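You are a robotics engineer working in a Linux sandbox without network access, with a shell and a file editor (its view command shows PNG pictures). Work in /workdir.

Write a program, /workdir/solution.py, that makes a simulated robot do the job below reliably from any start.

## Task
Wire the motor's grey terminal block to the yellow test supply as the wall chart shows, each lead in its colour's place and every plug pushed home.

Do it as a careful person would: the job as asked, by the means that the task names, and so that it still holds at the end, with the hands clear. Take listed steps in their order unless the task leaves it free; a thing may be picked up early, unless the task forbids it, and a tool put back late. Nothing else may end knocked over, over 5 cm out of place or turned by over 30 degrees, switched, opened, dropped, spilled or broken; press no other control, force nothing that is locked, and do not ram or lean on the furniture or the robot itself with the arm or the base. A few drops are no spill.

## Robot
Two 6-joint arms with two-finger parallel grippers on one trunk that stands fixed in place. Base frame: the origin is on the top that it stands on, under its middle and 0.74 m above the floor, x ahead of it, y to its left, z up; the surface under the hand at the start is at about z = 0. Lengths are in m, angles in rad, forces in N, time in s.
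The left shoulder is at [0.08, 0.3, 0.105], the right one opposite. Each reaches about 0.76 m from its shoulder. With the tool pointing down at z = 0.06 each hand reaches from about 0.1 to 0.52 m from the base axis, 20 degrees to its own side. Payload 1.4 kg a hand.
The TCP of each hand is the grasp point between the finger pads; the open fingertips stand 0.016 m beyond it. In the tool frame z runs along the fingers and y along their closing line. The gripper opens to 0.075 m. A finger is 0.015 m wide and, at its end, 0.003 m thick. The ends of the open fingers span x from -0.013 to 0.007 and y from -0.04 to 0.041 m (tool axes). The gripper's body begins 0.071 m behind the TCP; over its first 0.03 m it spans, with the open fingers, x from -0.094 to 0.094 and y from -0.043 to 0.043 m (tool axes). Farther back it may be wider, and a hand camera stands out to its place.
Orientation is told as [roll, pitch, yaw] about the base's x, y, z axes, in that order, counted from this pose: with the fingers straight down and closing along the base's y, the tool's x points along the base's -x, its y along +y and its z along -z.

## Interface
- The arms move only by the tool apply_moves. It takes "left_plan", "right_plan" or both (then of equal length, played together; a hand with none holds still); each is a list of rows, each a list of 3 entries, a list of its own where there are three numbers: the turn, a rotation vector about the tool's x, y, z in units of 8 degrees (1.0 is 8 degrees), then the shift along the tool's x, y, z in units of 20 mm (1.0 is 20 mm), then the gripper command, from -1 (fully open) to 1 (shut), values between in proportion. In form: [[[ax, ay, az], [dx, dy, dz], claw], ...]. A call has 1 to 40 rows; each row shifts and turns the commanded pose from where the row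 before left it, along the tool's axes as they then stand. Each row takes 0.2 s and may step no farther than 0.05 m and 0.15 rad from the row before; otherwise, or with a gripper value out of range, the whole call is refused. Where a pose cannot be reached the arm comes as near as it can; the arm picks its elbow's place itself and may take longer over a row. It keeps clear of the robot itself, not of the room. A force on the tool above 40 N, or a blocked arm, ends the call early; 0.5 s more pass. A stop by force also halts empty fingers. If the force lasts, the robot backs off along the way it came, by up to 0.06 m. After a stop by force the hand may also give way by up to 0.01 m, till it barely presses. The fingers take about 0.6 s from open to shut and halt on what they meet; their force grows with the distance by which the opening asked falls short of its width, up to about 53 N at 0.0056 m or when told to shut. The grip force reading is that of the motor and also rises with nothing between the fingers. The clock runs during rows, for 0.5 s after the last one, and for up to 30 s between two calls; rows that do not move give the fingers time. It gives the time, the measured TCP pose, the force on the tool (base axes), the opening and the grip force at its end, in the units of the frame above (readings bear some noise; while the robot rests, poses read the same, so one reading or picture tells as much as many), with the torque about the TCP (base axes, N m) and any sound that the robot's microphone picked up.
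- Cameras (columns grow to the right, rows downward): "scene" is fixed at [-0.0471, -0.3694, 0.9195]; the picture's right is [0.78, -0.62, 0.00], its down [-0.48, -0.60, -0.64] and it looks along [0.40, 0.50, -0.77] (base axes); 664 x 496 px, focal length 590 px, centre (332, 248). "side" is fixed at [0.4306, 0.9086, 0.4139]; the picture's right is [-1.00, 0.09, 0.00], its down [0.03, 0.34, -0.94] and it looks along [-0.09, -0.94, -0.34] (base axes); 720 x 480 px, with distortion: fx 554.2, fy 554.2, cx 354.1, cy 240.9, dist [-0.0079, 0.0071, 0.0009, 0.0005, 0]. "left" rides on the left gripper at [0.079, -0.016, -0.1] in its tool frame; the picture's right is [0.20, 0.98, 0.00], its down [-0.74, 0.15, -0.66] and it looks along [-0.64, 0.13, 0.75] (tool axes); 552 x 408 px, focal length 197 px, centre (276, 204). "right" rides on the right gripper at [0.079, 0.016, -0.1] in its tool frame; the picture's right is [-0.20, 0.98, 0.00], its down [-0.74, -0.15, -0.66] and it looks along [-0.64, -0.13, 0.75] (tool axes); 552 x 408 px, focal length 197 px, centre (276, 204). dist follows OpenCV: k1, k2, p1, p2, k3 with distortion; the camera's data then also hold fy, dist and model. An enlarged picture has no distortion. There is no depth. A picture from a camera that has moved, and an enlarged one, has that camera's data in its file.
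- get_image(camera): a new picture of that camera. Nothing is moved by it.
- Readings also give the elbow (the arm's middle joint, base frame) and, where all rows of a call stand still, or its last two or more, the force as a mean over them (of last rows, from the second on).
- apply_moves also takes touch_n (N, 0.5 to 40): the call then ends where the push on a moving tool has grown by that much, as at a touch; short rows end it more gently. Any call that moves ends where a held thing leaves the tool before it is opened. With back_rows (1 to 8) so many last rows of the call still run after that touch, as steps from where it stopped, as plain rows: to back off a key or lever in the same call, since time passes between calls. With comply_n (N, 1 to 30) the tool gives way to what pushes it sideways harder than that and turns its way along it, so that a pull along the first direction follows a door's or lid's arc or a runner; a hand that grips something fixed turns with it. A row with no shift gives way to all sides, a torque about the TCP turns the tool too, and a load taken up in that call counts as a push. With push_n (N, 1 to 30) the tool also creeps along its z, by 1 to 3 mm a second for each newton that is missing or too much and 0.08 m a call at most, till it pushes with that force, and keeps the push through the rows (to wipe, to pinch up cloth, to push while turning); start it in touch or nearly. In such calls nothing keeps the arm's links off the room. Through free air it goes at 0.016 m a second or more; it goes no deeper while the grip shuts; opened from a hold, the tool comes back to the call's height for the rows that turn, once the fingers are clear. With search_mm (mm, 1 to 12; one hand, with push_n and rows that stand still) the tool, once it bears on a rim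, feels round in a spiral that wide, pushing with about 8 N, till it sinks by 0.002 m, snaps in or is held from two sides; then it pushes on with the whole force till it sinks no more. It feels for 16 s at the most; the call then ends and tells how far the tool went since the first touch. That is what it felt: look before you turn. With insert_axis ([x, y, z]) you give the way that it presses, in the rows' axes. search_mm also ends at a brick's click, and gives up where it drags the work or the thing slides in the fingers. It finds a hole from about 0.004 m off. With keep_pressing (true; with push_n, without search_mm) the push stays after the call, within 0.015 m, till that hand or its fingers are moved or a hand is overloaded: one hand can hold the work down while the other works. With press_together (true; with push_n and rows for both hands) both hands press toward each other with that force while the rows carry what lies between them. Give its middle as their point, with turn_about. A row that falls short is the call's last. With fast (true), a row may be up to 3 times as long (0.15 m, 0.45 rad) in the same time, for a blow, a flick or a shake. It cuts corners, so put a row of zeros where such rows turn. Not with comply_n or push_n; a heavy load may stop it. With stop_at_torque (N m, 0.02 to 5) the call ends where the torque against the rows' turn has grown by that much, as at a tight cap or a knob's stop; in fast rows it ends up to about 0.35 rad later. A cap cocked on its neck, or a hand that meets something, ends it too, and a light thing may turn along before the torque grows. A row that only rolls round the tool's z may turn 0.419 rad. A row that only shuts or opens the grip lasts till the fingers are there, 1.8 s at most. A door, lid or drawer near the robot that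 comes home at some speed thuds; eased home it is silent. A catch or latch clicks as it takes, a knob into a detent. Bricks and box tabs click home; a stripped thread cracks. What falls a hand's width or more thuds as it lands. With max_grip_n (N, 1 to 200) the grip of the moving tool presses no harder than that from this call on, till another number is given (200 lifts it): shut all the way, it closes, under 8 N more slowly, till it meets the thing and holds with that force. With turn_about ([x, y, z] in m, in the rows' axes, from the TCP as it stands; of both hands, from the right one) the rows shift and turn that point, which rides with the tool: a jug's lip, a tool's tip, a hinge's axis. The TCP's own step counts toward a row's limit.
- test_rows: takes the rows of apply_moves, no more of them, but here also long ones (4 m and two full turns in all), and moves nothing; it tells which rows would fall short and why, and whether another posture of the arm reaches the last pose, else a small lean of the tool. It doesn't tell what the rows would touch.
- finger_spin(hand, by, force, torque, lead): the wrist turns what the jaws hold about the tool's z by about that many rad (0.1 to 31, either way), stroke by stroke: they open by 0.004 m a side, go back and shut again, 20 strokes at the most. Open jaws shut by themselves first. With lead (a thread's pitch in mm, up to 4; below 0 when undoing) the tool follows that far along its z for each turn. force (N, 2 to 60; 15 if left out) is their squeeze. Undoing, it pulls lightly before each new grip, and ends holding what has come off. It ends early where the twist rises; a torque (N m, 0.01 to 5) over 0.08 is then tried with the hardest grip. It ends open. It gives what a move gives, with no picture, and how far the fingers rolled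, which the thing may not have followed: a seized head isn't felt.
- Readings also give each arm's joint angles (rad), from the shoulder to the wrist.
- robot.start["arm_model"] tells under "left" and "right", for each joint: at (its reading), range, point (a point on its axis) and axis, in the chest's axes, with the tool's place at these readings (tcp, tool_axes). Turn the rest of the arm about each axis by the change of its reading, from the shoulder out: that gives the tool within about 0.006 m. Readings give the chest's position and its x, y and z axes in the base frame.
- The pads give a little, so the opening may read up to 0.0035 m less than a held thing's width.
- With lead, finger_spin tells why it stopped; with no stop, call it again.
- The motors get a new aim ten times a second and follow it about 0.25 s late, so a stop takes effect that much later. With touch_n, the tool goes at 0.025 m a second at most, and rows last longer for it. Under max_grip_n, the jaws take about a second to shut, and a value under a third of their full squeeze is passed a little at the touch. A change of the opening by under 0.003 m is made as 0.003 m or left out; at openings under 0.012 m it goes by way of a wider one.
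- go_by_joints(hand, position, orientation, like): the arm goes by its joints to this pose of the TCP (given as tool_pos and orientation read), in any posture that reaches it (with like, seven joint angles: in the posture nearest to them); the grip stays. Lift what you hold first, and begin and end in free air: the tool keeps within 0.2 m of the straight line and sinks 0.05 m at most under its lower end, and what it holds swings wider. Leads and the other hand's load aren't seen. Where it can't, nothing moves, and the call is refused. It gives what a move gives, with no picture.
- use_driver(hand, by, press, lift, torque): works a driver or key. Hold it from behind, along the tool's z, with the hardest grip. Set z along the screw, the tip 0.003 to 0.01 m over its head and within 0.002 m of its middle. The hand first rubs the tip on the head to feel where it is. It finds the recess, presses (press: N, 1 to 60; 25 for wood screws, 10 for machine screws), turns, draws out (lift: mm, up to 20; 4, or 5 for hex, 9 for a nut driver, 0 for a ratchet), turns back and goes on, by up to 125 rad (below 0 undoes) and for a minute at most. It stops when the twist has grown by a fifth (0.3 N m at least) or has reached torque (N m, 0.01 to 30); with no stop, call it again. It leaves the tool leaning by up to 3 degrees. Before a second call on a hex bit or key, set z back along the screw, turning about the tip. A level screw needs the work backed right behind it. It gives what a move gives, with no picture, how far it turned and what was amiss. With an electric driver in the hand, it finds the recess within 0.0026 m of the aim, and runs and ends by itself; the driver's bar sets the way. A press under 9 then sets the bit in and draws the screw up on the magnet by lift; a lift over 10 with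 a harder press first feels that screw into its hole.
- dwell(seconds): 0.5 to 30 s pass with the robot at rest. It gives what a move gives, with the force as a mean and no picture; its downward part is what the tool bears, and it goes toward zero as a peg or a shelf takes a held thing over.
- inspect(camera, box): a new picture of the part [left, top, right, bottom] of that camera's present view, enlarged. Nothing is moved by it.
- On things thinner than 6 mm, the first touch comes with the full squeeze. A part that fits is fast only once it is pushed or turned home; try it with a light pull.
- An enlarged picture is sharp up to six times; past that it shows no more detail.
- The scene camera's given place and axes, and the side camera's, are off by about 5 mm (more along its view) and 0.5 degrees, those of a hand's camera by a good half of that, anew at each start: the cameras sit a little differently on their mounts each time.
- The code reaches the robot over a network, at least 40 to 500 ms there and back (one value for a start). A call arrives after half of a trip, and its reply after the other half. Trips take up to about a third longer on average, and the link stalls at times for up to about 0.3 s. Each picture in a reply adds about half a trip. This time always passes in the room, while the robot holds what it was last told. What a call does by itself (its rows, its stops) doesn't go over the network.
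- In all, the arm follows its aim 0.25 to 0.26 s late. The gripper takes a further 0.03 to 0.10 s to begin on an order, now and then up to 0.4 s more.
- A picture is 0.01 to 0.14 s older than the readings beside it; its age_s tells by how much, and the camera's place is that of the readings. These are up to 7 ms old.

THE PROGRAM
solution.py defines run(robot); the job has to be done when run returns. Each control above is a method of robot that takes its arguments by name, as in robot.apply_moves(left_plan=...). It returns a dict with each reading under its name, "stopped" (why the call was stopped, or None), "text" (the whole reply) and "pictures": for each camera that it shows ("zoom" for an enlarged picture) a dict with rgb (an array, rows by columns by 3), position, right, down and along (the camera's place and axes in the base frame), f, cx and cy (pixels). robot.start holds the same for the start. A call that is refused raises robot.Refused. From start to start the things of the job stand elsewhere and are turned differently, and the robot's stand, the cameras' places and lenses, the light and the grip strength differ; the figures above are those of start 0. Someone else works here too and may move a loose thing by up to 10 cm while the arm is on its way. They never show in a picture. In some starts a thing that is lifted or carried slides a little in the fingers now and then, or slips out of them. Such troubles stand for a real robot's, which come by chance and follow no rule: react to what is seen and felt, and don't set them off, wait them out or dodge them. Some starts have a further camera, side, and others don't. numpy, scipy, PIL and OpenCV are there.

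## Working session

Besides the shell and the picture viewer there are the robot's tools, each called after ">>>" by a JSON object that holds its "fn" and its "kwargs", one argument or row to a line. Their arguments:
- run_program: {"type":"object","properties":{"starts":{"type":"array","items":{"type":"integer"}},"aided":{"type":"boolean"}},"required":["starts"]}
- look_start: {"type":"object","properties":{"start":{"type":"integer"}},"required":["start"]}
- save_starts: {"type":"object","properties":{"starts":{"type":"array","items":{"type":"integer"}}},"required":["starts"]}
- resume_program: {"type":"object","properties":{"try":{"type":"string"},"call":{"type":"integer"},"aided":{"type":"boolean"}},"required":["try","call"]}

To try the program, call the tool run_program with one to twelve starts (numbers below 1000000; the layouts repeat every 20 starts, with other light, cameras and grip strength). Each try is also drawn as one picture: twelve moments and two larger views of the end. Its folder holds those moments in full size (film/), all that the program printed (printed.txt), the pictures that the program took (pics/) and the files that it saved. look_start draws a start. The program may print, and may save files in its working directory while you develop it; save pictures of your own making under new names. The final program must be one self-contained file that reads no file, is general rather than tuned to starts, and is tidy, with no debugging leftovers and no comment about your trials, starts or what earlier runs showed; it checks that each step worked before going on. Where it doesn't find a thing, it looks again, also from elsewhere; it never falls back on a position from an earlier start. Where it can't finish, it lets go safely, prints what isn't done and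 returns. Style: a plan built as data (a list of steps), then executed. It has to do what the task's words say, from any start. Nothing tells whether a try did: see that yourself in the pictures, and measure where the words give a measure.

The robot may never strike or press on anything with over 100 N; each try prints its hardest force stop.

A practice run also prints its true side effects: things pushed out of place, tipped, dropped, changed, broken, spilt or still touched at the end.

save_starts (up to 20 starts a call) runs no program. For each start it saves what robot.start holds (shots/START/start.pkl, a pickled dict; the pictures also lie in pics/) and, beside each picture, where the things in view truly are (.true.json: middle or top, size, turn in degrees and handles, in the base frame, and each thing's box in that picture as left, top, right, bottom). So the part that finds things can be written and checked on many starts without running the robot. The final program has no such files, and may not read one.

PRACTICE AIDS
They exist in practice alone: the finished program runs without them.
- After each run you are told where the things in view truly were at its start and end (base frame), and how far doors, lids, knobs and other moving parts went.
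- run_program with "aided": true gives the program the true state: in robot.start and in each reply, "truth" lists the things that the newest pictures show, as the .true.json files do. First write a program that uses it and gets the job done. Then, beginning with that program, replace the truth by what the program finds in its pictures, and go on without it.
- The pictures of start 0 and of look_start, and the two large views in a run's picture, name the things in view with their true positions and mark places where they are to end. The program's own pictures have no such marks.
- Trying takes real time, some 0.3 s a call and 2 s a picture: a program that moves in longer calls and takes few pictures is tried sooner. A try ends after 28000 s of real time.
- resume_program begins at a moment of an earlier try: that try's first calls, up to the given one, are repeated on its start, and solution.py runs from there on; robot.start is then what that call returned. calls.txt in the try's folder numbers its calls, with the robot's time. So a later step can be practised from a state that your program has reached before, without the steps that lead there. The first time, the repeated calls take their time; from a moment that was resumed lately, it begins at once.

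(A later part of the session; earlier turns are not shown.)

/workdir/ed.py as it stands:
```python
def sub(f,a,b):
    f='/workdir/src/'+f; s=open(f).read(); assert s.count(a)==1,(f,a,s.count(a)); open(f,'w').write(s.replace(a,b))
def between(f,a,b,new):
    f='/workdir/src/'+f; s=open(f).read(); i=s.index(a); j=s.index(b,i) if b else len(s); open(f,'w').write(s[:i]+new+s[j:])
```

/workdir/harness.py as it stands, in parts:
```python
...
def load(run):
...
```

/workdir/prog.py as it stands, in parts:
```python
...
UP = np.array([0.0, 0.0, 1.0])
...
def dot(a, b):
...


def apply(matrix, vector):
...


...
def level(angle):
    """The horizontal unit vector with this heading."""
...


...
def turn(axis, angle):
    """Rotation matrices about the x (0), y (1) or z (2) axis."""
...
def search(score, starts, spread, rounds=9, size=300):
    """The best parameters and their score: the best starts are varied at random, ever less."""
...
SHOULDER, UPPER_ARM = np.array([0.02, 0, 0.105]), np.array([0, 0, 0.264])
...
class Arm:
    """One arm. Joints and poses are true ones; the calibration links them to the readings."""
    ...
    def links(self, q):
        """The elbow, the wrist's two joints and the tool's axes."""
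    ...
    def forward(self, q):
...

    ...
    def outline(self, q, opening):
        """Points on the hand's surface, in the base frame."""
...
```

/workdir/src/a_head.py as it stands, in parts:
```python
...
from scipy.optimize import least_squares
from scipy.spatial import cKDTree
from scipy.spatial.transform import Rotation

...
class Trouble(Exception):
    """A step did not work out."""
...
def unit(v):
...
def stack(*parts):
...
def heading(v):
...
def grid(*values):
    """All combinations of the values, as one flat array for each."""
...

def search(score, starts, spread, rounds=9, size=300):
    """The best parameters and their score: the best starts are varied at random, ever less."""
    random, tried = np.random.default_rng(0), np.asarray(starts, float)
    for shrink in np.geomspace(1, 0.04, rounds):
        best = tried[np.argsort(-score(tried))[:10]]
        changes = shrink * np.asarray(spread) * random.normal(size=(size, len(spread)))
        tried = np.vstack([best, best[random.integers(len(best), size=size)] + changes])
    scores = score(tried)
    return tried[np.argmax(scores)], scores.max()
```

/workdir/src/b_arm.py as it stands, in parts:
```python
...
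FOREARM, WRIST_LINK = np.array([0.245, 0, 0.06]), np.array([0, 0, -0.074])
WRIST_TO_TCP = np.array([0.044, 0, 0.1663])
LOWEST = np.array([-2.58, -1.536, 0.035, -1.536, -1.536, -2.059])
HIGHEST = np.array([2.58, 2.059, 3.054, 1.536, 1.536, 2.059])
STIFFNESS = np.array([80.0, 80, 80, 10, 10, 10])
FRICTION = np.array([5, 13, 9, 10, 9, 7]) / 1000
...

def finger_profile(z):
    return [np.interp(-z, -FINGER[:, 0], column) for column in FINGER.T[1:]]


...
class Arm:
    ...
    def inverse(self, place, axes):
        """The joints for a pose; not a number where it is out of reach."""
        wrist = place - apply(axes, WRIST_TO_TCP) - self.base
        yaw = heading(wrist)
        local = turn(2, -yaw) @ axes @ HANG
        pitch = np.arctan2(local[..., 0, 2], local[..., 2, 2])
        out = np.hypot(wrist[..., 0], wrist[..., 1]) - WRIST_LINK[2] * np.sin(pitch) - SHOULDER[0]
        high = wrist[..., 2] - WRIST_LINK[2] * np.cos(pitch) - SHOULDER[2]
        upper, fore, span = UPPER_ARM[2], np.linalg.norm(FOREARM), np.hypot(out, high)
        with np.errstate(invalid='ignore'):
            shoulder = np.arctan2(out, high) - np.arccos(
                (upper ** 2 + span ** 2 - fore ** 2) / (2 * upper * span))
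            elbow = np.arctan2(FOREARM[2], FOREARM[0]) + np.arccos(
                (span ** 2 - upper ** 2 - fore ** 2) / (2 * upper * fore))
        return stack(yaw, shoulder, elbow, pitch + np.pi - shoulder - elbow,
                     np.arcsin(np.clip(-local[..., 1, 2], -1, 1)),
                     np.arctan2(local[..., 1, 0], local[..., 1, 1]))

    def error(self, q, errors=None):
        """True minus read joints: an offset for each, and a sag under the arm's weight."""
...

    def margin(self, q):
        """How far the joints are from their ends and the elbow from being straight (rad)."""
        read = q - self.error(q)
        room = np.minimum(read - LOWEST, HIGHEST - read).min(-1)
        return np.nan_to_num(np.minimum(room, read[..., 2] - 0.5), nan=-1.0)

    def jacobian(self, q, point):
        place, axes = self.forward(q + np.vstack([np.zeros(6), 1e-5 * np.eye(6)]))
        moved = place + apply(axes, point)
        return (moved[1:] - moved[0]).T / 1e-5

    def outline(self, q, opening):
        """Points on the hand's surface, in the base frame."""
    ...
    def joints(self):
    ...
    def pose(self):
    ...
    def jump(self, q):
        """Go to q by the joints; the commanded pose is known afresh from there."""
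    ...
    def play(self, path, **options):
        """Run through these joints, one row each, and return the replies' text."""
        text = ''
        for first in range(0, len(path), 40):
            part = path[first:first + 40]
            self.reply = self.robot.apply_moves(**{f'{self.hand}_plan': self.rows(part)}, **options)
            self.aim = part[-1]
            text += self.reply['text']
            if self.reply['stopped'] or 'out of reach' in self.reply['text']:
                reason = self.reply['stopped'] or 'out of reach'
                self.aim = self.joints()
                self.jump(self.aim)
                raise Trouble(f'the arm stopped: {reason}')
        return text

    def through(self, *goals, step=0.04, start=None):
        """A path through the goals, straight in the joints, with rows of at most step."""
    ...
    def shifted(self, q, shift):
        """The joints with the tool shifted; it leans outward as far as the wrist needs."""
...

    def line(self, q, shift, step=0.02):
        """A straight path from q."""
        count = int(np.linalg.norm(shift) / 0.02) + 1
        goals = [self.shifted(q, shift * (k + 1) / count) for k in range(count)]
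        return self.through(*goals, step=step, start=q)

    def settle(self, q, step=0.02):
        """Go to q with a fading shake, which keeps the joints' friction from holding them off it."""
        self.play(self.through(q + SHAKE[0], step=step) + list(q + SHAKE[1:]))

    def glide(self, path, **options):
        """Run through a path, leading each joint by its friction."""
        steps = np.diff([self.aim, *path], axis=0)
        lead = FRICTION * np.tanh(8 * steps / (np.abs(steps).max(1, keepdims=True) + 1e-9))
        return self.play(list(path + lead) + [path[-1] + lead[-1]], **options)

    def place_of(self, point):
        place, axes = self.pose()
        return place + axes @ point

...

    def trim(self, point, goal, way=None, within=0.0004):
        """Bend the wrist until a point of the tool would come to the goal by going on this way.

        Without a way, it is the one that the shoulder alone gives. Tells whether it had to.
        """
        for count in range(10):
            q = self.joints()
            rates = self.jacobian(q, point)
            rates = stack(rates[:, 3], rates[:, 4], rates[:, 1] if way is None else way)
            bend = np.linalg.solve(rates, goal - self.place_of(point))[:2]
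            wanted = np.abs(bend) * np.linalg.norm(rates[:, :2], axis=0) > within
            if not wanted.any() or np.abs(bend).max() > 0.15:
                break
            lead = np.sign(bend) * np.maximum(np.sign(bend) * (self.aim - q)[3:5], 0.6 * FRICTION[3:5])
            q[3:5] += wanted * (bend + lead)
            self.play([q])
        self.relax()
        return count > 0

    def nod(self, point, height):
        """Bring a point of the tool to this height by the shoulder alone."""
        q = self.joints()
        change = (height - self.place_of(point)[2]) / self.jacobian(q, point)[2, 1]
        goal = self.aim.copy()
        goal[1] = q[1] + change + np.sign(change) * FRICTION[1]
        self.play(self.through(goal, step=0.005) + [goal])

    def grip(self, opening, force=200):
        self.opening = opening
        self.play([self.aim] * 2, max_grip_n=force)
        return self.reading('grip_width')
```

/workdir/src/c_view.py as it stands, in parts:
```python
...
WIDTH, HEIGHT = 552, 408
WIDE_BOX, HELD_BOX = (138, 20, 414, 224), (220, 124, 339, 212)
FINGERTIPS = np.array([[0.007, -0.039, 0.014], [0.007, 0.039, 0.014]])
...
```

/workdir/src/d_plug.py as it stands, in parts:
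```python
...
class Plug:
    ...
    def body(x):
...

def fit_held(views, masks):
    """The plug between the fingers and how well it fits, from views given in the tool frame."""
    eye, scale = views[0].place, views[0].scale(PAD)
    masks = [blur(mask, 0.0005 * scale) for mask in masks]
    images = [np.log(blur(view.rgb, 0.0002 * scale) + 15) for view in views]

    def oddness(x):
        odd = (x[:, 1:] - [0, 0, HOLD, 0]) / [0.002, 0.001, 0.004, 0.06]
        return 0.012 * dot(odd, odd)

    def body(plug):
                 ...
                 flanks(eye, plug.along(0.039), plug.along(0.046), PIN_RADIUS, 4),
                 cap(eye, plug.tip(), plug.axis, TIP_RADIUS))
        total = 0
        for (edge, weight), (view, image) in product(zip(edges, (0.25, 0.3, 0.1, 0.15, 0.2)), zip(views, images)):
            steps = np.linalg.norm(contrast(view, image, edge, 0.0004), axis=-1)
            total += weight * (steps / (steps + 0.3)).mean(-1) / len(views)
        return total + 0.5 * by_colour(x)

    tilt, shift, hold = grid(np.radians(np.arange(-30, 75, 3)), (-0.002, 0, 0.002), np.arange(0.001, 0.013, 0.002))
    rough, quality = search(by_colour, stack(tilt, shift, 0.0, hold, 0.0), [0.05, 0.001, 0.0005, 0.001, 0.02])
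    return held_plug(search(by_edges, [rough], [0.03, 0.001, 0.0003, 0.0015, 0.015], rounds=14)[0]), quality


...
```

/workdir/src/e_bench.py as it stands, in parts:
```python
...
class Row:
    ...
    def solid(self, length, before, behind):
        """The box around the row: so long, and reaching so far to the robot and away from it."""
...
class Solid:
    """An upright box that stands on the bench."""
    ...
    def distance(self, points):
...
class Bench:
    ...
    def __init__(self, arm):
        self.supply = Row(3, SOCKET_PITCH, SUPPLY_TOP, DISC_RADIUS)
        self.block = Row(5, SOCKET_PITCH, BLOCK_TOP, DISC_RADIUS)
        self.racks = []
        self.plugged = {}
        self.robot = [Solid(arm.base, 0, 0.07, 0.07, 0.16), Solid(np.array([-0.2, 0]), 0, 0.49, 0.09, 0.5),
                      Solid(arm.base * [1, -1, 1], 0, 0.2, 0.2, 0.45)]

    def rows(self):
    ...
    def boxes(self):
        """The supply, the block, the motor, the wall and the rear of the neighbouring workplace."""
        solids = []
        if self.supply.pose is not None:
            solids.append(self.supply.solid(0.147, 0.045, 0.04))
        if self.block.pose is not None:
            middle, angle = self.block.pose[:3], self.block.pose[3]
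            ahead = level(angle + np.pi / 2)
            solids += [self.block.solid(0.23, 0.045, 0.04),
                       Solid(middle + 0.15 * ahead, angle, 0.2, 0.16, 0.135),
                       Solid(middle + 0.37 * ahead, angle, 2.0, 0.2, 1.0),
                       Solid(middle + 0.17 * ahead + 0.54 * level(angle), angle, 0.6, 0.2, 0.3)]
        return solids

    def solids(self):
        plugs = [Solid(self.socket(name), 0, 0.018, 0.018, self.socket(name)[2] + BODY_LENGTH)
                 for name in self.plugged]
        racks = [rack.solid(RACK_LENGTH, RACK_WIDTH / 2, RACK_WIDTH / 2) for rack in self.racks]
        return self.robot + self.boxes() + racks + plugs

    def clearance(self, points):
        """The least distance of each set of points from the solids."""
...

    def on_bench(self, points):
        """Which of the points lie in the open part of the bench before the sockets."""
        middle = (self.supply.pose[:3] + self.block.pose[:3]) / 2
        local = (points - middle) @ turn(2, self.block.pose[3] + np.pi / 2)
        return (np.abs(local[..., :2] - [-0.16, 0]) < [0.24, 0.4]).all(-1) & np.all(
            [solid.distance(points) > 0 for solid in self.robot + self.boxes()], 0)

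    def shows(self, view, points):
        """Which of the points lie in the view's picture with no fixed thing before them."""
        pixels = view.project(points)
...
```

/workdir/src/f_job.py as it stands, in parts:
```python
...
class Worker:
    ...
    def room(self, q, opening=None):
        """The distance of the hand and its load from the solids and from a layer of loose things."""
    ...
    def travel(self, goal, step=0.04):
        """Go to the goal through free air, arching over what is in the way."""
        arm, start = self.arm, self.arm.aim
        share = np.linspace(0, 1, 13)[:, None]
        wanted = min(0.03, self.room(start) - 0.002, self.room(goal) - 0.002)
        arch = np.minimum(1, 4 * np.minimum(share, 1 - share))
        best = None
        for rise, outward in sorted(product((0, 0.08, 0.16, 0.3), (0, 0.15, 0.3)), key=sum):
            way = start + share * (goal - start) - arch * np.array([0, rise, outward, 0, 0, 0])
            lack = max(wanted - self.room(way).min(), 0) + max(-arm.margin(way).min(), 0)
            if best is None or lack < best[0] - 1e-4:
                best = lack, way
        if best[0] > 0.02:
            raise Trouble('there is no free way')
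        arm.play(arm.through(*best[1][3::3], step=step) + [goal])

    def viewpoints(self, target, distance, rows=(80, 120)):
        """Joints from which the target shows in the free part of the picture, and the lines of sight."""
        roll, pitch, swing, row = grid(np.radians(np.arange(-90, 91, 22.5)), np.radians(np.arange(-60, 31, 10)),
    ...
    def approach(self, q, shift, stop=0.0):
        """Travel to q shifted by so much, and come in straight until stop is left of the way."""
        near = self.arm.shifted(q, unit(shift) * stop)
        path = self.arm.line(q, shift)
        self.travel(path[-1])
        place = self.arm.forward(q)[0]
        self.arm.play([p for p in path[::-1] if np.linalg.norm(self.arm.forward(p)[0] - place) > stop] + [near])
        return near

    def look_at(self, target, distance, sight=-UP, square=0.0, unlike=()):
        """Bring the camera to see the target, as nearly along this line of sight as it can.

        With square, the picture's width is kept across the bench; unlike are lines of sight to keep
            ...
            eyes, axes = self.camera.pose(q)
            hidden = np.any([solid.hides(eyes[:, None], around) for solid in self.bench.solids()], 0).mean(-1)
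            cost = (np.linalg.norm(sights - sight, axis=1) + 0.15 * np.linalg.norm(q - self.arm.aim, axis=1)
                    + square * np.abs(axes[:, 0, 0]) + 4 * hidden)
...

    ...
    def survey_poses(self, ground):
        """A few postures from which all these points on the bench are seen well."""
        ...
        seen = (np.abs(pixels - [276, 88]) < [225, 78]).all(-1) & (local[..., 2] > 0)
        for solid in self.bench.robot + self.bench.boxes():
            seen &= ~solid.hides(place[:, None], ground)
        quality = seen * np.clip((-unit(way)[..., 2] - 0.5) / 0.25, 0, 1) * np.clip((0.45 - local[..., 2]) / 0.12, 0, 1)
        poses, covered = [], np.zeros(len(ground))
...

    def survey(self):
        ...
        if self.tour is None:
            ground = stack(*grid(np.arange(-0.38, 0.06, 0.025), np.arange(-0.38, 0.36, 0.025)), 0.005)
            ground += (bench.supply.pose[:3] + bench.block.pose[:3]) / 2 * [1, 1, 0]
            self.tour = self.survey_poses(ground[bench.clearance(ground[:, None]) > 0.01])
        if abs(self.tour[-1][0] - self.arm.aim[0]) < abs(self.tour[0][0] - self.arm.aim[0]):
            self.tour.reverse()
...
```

```bash
cd /workdir; cat > t12.py <<'E'
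import pickle,re,collections
from prog import *
np.set_printoptions(precision=3,suppress=True,linewidth=170)
class R: start=None
arm=Arm(R,'left'); arm.errors=np.zeros(10)
d=pickle.load(open('runs/019_start1/self.pkl','rb'))
B=[[],[]];F=[[],[]]; why=collections.Counter()
for k,(p,t) in enumerate(d):
    m=re.search(r'\(row (\d+): ([^;]*)',t)
    if m:
        why[m[2]]+=1; i=int(m[1])-1
        if 'body' in m[2] and i>3: B[k>=450].append((p[i]+p[i-1])/2)
        F[k>=450]+=list(p[:max(i-1,0)][::-3])
    elif 'every' in t: F[k>=450]+=list(p[::-3])
B=[np.array(b) for b in B]; F=[np.array(b) for b in F]
def seg(P,a,b):
    a=a[...,None,:]; w=b[...,None,:]-a
    t=np.clip(dot(P-a,w)/dot(w,w),0,1); return np.linalg.norm(P-a-t[...,None]*w,axis=-1)
if __name__=='__main__':
    print(why,[len(b) for b in B+F])
    import matplotlib
E
python3 t12.py; python3 - <<'E'
from t12 import *
def feats(q):
    O=arm.outline(q,0.075); el,kn,wr,ax=arm.links(q); sh=arm.base+apply(turn(2,q[:,0]),SHOULDER)
    up=seg(O,sh,el); ba=seg(O,arm.base+0*sh,arm.base+0*sh+[0,0,.08])
    return up,ba
up,ba=feats(B[0]); 
im=np.full((600,1200,3),255,np.uint8)
fu,fb=feats(F[0])
for a,b in zip(fu.min(1),fb.min(1)): cv2.circle(im,(int(a*3000),600-int(b*3000)),1,(0,160,0),-1)
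for a,b,i in zip(up.min(1),ba.min(1),up.argmin(1)): cv2.circle(im,(int(a*3000),600-int(b*3000)),3,(0,0,255) if i<48 else (255,0,0) if i<73 else (255,0,255),-1)
for k in range(0,20,2): cv2.putText(im,str(k),(k*30,595),0,.4,(0,0,0)); cv2.putText(im,str(k),(0,600-k*30),0,.4,(0,0,0))
# trunk: free points of outline in x-y and y-z
O=arm.outline(F[1],0.075).reshape(-1,3)
cv2.imwrite('v/a.png',im[:,:620])
im2=np.full((600,1400,3),255,np.uint8)
for k,(z0,z1) in enumerate(((0,.05),(.05,.12),(.12,.2),(.2,.35))):
    for p in O[(O[:,2]>z0)&(O[:,2]<z1)]:
        if abs(p[0])<.17 and abs(p[1])<.29: cv2.circle(im2,(int(175+350*k+p[0]*1000),int(300-p[1]*1000)),1,(0,160,0),-1)
    cv2.circle(im2,(175+350*k,300),50,(0,0,255),1); cv2.circle(im2,(175+350*k,300),100,(0,0,255),1)
cv2.imwrite('v/a.png',np.hstack([im[:,:560],im2]))
E
```

```text
Counter({"the arm would meet the robot's body": 735, 'the arm would meet the other arm': 10}) [339, 386, 3648, 3209]Traceback (most recent call last):
  File "/workdir/t12.py", line 21, in <module>
    import matplotlib
ModuleNotFoundError: No module named 'matplotlib'
```

View /workdir/v/a.png

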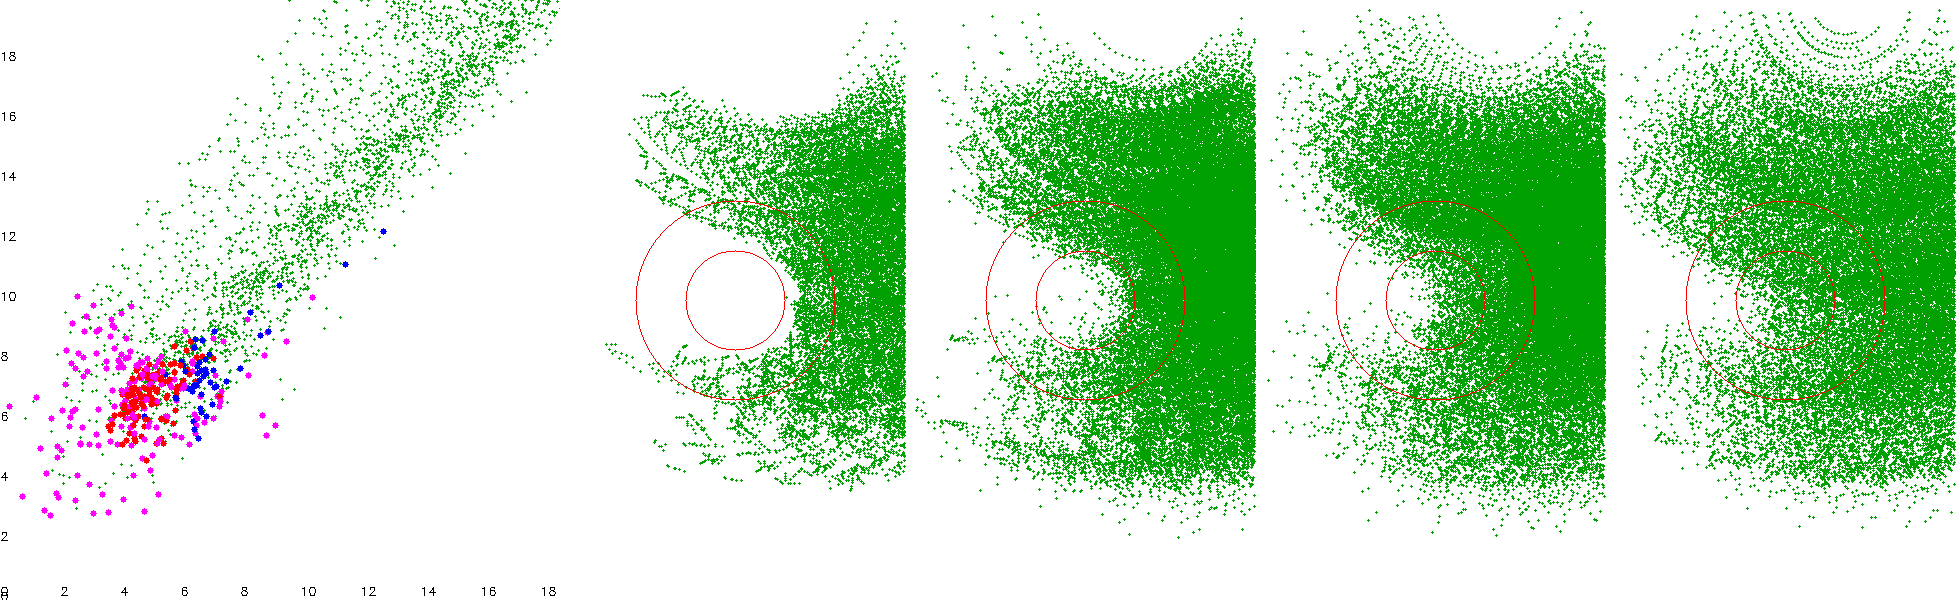

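```bash
cd /workdir; sed -i '/import matplotlib/d' t12.py; cat > t13.py <<'E'
from t12 import *
Q=np.vstack(B+F); nb=len(B[0])+len(B[1])
place,axes=arm.forward(Q); el,kn,wr,_=arm.links(Q); sh=arm.base+apply(turn(2,Q[:,0]),SHOULDER)
def model(x,all=False):
    H=x[:20].reshape(-1,4)
    C=np.vstack([H[:,:3],H[:,:3]*[1,-1,1]]); r=np.r_[H[:,3],H[:,3]]
    P=place[:,None]+C@np.swapaxes(axes,1,2); y=x[20:]
    o=np.zeros((len(Q),3))
    D=[seg(P,sh,el)-y[0]-r, seg(P,arm.base+o,arm.base+o+[0,0,y[1]])-y[2]-r, np.linalg.norm(P-sh[:,None],axis=-1)-y[3]-r,
       seg(P,o+[y[4],0,0],o+[y[5],0,.4])-y[6]-r, np.linalg.norm(P-[y[7],0,y[8]],axis=-1)-y[9]-r]
    D=np.array(D)
    return D if all else D.min((0,2))
def res(x):
    d=model(x); return np.r_[d[:nb],0.5*np.minimum(d[nb:],0),0.03*(x-x0)]
x0=np.array([0,.04,.012,.0, -.09,.04,-.06,.01, .01,.04,-.06,.01, .07,.0,-.1,.02, -.044,0,-.15,.04,   .05,.06,.05,.05, 0,-.2,.03, 0,0,.06])
best=None
for s in range(4):
    r=least_squares(res,x0+np.random.default_rng(s).normal(size=len(x0))*.008*(s>0),loss='soft_l1',f_scale=.004,max_nfev=40)
    print(r.cost)
    if best is None or r.cost<best.cost: best=r
x=best.x; print(x[:20].reshape(-1,4),x[20:]); d=model(x)
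print('own',np.percentile(d[:len(B[0])],[1,5,25,50,75,95,99])*1e3,'trunk',np.percentile(d[len(B[0]):nb],[1,5,25,50,75,95,99])*1e3, 'free<0',(d[nb:]<0).mean())
D=model(x,True)[:,:nb]; print(collections.Counter((int(i),int(j)%5) for i,j in zip(*np.unravel_index(D.transpose(1,0,2).reshape(nb,-1).argmin(1),(5,10)))))
np.save('v/x.npy',x)
E
time python3 t13.py
```

```text
0.012053241905690437
0.011620404092858555
0.011628788168552081
0.011620176120194992
[[-0.004  0.035 -0.001  0.007]
 [-0.07   0.042 -0.07   0.023]
 [-0.01   0.043 -0.061  0.019]
 [ 0.097 -0.028 -0.109 -0.003]
 [-0.051 -0.    -0.168  0.033]] [ 0.039  0.057  0.05   0.052  0.039 -0.116  0.027 -0.015  0.027  0.071]
own [-25.949 -13.377  -3.534   0.305   3.88   12.016  17.377] trunk [-15.025  -9.702  -3.674   0.27    5.07   19.627  37.838] free<0 0.014146128044334258
Counter({(2, 2): 165, (3, 1): 84, (4, 0): 75, (2, 3): 64, (0, 3): 51, (3, 3): 46, (4, 1): 39, (3, 2): 39, (3, 0): 31, (4, 2): 28, (3, 4): 21, (2, 4): 16, (2, 1): 16, (2, 0): 16, (1, 3): 13, (4, 3): 11, (1, 2): 6, (1, 0): 2, (4, 4): 2})
real	1m26.296s
user	1m33.105s
sys	0m6.695s
```

```bash
cd /workdir; cat > t13.py <<'E'
from t12 import *
Q=np.vstack([B[0],B[1],F[0][::3],F[1][::3]]); nb=len(B[0])+len(B[1])
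place,axes=arm.forward(Q); el,kn,wr,_=arm.links(Q); sh=arm.base+apply(turn(2,Q[:,0]),SHOULDER); side=np.cross(UP,level(Q[:,0]))
def model(x,all=False):
    H=x[:24].reshape(-1,4)
    C=np.vstack([H[:4,:3],H[:4,:3]*[1,-1,1],H[4:,:3]]); r=np.r_[H[:4,3],H[:4,3],H[4:,3]]
    P=place[:,None]+C@np.swapaxes(axes,1,2); y=x[24:]
    o=np.zeros((len(Q),3))
    D=[seg(P,sh,el)-y[0]-r, seg(P,arm.base+o,sh)-y[1]-r, seg(P,sh-y[2]*side,sh+y[2]*side)-y[3]-r,
       seg(P,o+[y[4],0,0],o+[y[5],0,.4])-y[6]-r, seg(P,o+[y[7],0,0],o+[y[7],0,y[8]])-y[9]-r]
    D=np.array(D)
    return D if all else D.min((0,2))
def res(x):
    d=model(x); return np.r_[d[:nb]*np.where(d[:nb]>0,2,1),0.5*np.minimum(d[nb:],0),0.05*(x-x0)]
x0=np.array([0,.035,.0,.007, -.07,.042,-.07,.023, -.01,.043,-.06,.02, -.05,0.01,-.168,.033, .09,-.02,-.11,.01,.07,0,-.12,.02,  .04,.05,.02,.045, .039,-.116,.027, -.01,0.03,.065])
best=None
for s in range(3):
    r=least_squares(res,x0+np.random.default_rng(s).normal(size=len(x0))*.008*(s>0),loss='soft_l1',f_scale=.008,max_nfev=40)
    print(r.cost)
    if best is None or r.cost<best.cost: best=r
x=best.x; print(x[:24].reshape(-1,4),x[24:]); d=model(x)
print('own',np.percentile(d[:len(B[0])],[1,5,25,50,75,95,99])*1e3,'trunk',np.percentile(d[len(B[0]):nb],[1,5,25,50,75,95,99])*1e3, 'free<0',(d[nb:]<0).mean())
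D=model(x,True)[:,:nb]; print(collections.Counter((int(i),int(j)) for i,j in zip(*np.unravel_index(D.transpose(1,0,2).reshape(nb,-1).argmin(1),(5,10)))))
E
time python3 t13.py
```

```text
0.021835084210962436
0.022174498924850426
0.020510661456422535
[[-0.001  0.039  0.004  0.008]
 [-0.067  0.043 -0.065  0.03 ]
 [-0.004  0.053 -0.056  0.014]
 [-0.056  0.006 -0.159  0.039]
 [ 0.084 -0.02  -0.107  0.017]
 [ 0.073  0.05  -0.134 -0.023]] [ 0.041  0.047  0.092  0.01   0.025 -0.127  0.031 -0.019  0.029  0.07 ]
own [-17.257 -10.977  -5.457  -2.615   0.806   4.373   7.456] trunk [-20.034 -12.975  -7.415  -2.833   1.613   9.625  30.269] free<0 0.017497812773403325
Counter({(1, 2): 81, (1, 6): 62, (1, 8): 59, (3, 5): 58, (4, 4): 56, (3, 8): 52, (0, 8): 50, (4, 5): 41, (3, 6): 23, (3, 1): 23, (4, 0): 23, (4, 6): 21, (3, 7): 20, (2, 8): 19, (1, 1): 16, (1, 0): 15, (3, 4): 14, (4, 8): 13, (1, 5): 11, (4, 2): 11, (1, 7): 9, (4, 1): 9, (1, 4): 7, (1, 9): 7, (1, 3): 5, (0, 9): 5, (3, 0): 4, (4, 7): 3, (3, 2): 3, (3, 9): 2, (2, 4): 1, (2, 0): 1, (2, 5): 1})
real	0m35.320s
user	0m41.721s
sys	0m2.272s
```

```bash
cd /workdir
python3 - <<'E'
from ed import *
sub('a_head.py',"from scipy.spatial import cKDTree\n","from scipy.sparse.csgraph import dijkstra\nfrom scipy.spatial import cKDTree, distance_matrix\n")
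sub('a_head.py','''def search(score''','''def from_segment(points, start, end):
    """The distances of a set of points from a line segment."""
    points, way = points - start[..., None, :], (end - start)[..., None, :]
    return np.linalg.norm(points - np.clip(dot(points, way) / dot(way, way), 0, 1)[..., None] * way, axis=-1)


def search(score''')
sub('b_arm.py','''

def finger_profile(z):''','''BULK = np.array([  # balls that the robot keeps off its own body: x, y, z in the tool frame, and the radius
    (0, 0.02, 0.004, 0.008), (0, -0.02, 0.004, 0.008), (-0.067, 0.043, -0.065, 0.03), (-0.067, -0.043, -0.065, 0.03),
    (-0.004, 0.053, -0.056, 0.014), (-0.004, -0.053, -0.056, 0.014), (-0.056, 0, -0.159, 0.042),
    (0.084, -0.02, -0.107, 0.018)])
TRUNK = ((np.array([0.025, 0, 0]), np.array([-0.127, 0, 0.4]), 0.033),  # its pole and foot: two ends and a radius
         (np.array([-0.019, 0, 0]), np.array([-0.019, 0, 0.029]), 0.072))


def finger_profile(z):''')
between('b_arm.py','''        with np.errstate(invalid='ignore'):''','''        return stack(yaw, shoulder''','''        cosines = np.array([(upper ** 2 + span ** 2 - fore ** 2) / (2 * upper * span),
                            (span ** 2 - upper ** 2 - fore ** 2) / (2 * upper * fore)]).clip(-1, 1)
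        shoulder = np.arctan2(out, high) - np.arccos(cosines[0])
        elbow = np.arctan2(FOREARM[2], FOREARM[0]) + np.arccos(cosines[1])
''')
sub('b_arm.py','"""The joints for a pose; not a number where it is out of reach."""','"""The joints for a pose; the elbow is straight where it is out of reach."""')
between('b_arm.py','''    def margin(self, q):''','''    def jacobian''','''    def margin(self, q):
        """How far the joints are from their ends, from a straight elbow and from a touch of the body (rad)."""
        read = q - self.error(q)
        elbow, _, wrist, axes = self.links(read)
        shoulder = self.base + apply(turn(2, read[..., 0]), SHOULDER)
        balls = wrist[..., None, :] + (WRIST_TO_TCP + BULK[:, :3] * [1, self.side, 1]) @ np.swapaxes(axes, -1, -2)
        gap = np.min([(from_segment(balls, start, end) - radius - BULK[:, 3]).min(-1) for start, end, radius in (
            (self.base, shoulder, 0.047), (shoulder, elbow, 0.041), *TRUNK)], 0)
        ends = np.minimum(read - LOWEST, HIGHEST - read).min(-1)
        return np.min([ends, read[..., 2] - 0.5, 10 * (gap - 0.004)], 0)

''')
sub('b_arm.py','''                self.aim = self.joints()
                self.jump(self.aim)
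''','''                self.aim = self.joints()
                with suppress(self.robot.Refused):
                    self.jump(self.aim)
''')
between('b_arm.py','''    def glide(self''','''    def place_of''','''    def glide(self, path, load=0.0):
        """Run through a path, leading each joint by its friction and by this load (N m)."""
        steps = np.diff([2 * path[0] - path[1], *path], axis=0)
        lead = FRICTION * np.tanh(8 * steps / (np.abs(steps).max(1, keepdims=True) + 1e-9))
        self.play(self.through(*(path + lead + load / STIFFNESS)))

''')
between('b_arm.py','''    def line(self''','''    def settle''','''    def line(self, q, shift, step=0.02):
        """A straight path that begins at q."""
        count = int(np.linalg.norm(shift) / 0.02) + 1
        goals = [self.shifted(q, shift * (k + 1) / count) for k in range(count)]
        return [q] + self.through(*goals, step=step, start=q)

''')
sub('b_arm.py','within=0.0004','within=0.0005')
sub('b_arm.py','for count in range(10):','for count in range(7):')
between('b_arm.py','''    def nod(self''','''    def grip''','''    def nod(self, point, height, tries=3):
        """Bring a point of the tool to this height by the shoulder alone."""
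        for _ in range(tries):
            q, miss = self.joints(), height - self.place_of(point)[2]
            if abs(miss) < 0.002:
                break
            change = miss / self.jacobian(q, point)[2, 1]
            goal = self.aim.copy()
            goal[1] = q[1] + change + np.sign(change) * max(np.sign(change) * (self.aim - q)[1], FRICTION[1])
            self.play(self.through(goal, step=0.005) + [goal])

''')
# bench
sub('e_bench.py','''        self.robot = [Solid(arm.base, 0, 0.07, 0.07, 0.16), Solid(np.array([-0.2, 0]), 0, 0.49, 0.09, 0.5),
                      Solid(arm.base * [1, -1, 1], 0, 0.2, 0.2, 0.45)]
''','''        self.body = [Solid(arm.base, 0, 0.08, 0.08, 0.16), Solid(np.array([-0.2, 0]), 0, 0.49, 0.09, 0.5)]
        self.other_arm = Solid(arm.base * [1, -1, 1], 0, 0.2, 0.2, 0.45)
''')
sub('e_bench.py','''        """The supply, the block, the motor, the wall and the rear of the neighbouring workplace."""
        solids = []''','''        """The idle arm, the supply, the block, the motor, the wall and the rear of the next workplace."""
        solids = [self.other_arm]''')
sub('e_bench.py','return self.robot + self.boxes() + racks + plugs','return self.boxes() + racks + plugs')
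sub('e_bench.py','''    def on_bench(self, points):
        """Which of the points lie in the open part of the bench before the sockets."""
        middle = (self.supply.pose[:3] + self.block.pose[:3]) / 2
        local = (points - middle) @ turn(2, self.block.pose[3] + np.pi / 2)
        return (np.abs(local[..., :2] - [-0.16, 0]) < [0.24, 0.4]).all(-1) & np.all(
            [solid.distance(points) > 0 for solid in self.robot + self.boxes()], 0)
''','''    def space(self, points):
        """The distance of each point from the solids and from the robot's body."""
        return np.min([solid.distance(points) for solid in self.body + self.solids()], axis=0)

    def front(self):
        """The level way from the sockets toward the robot."""
        return level(self.block.pose[3] - np.pi / 2)

    def middle(self):
        """The middle of the open part of the bench before the sockets."""
        return (self.supply.pose[:3] + self.block.pose[:3]) / 2 * [1, 1, 0] + 0.16 * self.front()

    def on_bench(self, points):
        """Which of the points lie in that open part."""
        local = (points - self.middle()) @ turn(2, heading(self.front()))
        return (np.abs(local[..., :2]) < [0.24, 0.4]).all(-1) & np.all(
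            [solid.distance(points) > 0 for solid in self.body + self.boxes()], 0)

    def hides(self, eye, points):
        return np.any([solid.hides(eye, points) for solid in self.body + self.solids()], 0)
''')
sub('e_bench.py','for solid in self.robot + self.boxes()], 0)\n\n\ndef fit_rack','for solid in self.body + self.boxes()], 0)\n\n\ndef fit_rack')
# worker
sub('f_job.py','product((0, 0.08, 0.16, 0.3), (0, 0.15, 0.3)), key=sum)','product((0, 0.08, 0.16, 0.3, -0.1), (0, 0.15, 0.3, 0.5)), key=np.linalg.norm)')
sub('f_job.py','''            lack = max(wanted - self.room(way).min(), 0) + max(-arm.margin(way).min(), 0)
''','''            lack = max(wanted - self.room(way).min(), 0) + max(least - arm.margin(way).min(), 0) / 4
''')
sub('f_job.py','''        arch = np.minimum(1, 4''','''        least = min(0.04, arm.margin(start), arm.margin(goal))
        arch = np.minimum(1, 4''')
sub('f_job.py','''            hidden = np.any([solid.hides(eyes[:, None], around) for solid in self.bench.solids()], 0).mean(-1)
''','''            hidden = self.bench.hides(eyes[:, None], around).mean(-1)
''')
sub('f_job.py','''        for solid in self.bench.robot + self.bench.boxes():
            seen &= ~solid.hides(place[:, None], ground)
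''','''        seen &= ~self.bench.hides(place[:, None], ground)
''')
sub('f_job.py','''            ground = stack(*grid(np.arange(-0.38, 0.06, 0.025), np.arange(-0.38, 0.36, 0.025)), 0.005)
            ground += (bench.supply.pose[:3] + bench.block.pose[:3]) / 2 * [1, 1, 0]
            self.tour = self.survey_poses(ground[bench.clearance(ground[:, None]) > 0.01])
''','''            ground = bench.middle() + stack(*grid(np.arange(-0.22, 0.22, 0.025), np.arange(-0.38, 0.36, 0.025)), 0.005)
            self.tour = self.survey_poses(ground[bench.space(ground) > 0.01])
''')
sub('f_job.py','''        near = self.arm.shifted(q, unit(shift) * stop)
        path = self.arm.line(q, shift)
        self.travel(path[-1])
        place = self.arm.forward(q)[0]
        self.arm.play([p for p in path[::-1] if np.linalg.norm(self.arm.forward(p)[0] - place) > stop] + [near])
        return near
''','''        near = self.arm.shifted(q, unit(shift) * stop)
        path = self.arm.line(near, shift - unit(shift) * stop)
        self.travel(path[-1])
        self.arm.glide(path[::-1])
''')
sub('f_job.py','''        arm.play(arm.through(*best[1][3::3], step=step) + [goal])
''','''        arm.play(arm.through(*best[1][3::3], step=step) + [goal])
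        if np.linalg.norm(arm.pose()[0] - arm.forward(goal)[0]) > 0.04:
            raise Trouble('the hand is held back')
''')
sub('c_view.py','WIDE_BOX, HELD_BOX = (138, 20, 414, 224), (220, 124, 339, 212)','WIDE_BOX, HAND_BOX, HELD_BOX = (138, 20, 414, 224), (198, 120, 368, 246), (220, 124, 339, 212)')
sub('d_plug.py','''def fit_held(views, masks):
    """The plug between the fingers and how well it fits, from views given in the tool frame."""''','''def fit_held(views, masks, tilts):
    """The plug between the fingers, near one of these tilts, and how well it fits the views (tool frame)."""''')
sub('d_plug.py','grid(np.radians(np.arange(-30, 75, 3)), (-0.002','grid(tilts, (-0.002')
E
grep -n "line(\|glide(" src/*.py
```

```text
src/b_arm.py:105:    def outline(self, q, opening):
src/b_arm.py:186:    def line(self, q, shift, step=0.02):
src/b_arm.py:196:    def glide(self, path, load=0.0):
src/f_job.py:22:        points = np.concatenate([self.arm.outline(q, self.arm.opening if opening is None else opening),
src/f_job.py:62:        path = self.arm.line(near, shift - unit(shift) * stop)
src/f_job.py:64:        self.arm.glide(path[::-1])
src/g_wirer.py:83:            outline = arm.outline(q[k], opening)
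src/g_wirer.py:120:        arm.glide(arm.line(arm.aim, up * (goal - arm.place_of(PAD))[2] / up[2] + 0.006 * up, step=0.008))
src/g_wirer.py:123:        arm.glide(arm.line(arm.aim, up * (goal - arm.place_of(PAD))[2] / up[2] - deeper * up, step=0.005))
src/g_wirer.py:130:        self.arm.play(self.arm.line(q, lift * self.way_up(q) + aside))
src/g_wirer.py:200:            outline = arm.outline(path, 0.013)
src/g_wirer.py:224:        arm.play(arm.line(arm.joints(), 0.005 * UP - 0.015 * inward))
src/g_wirer.py:234:        room = self.bench.clearance(arm.outline(np.nan_to_num(home), 0.026))
src/z_data.py:42:            w.travel(A.shifted(q,UP*0.07)); A.settle(q); A.play(A.line(q,-UP*0.02,step=0.004)+[A.shifted(q,-UP*0.02)])
src/z_data.py:44:            A.play(A.line(A.aim,UP*0.09))
```

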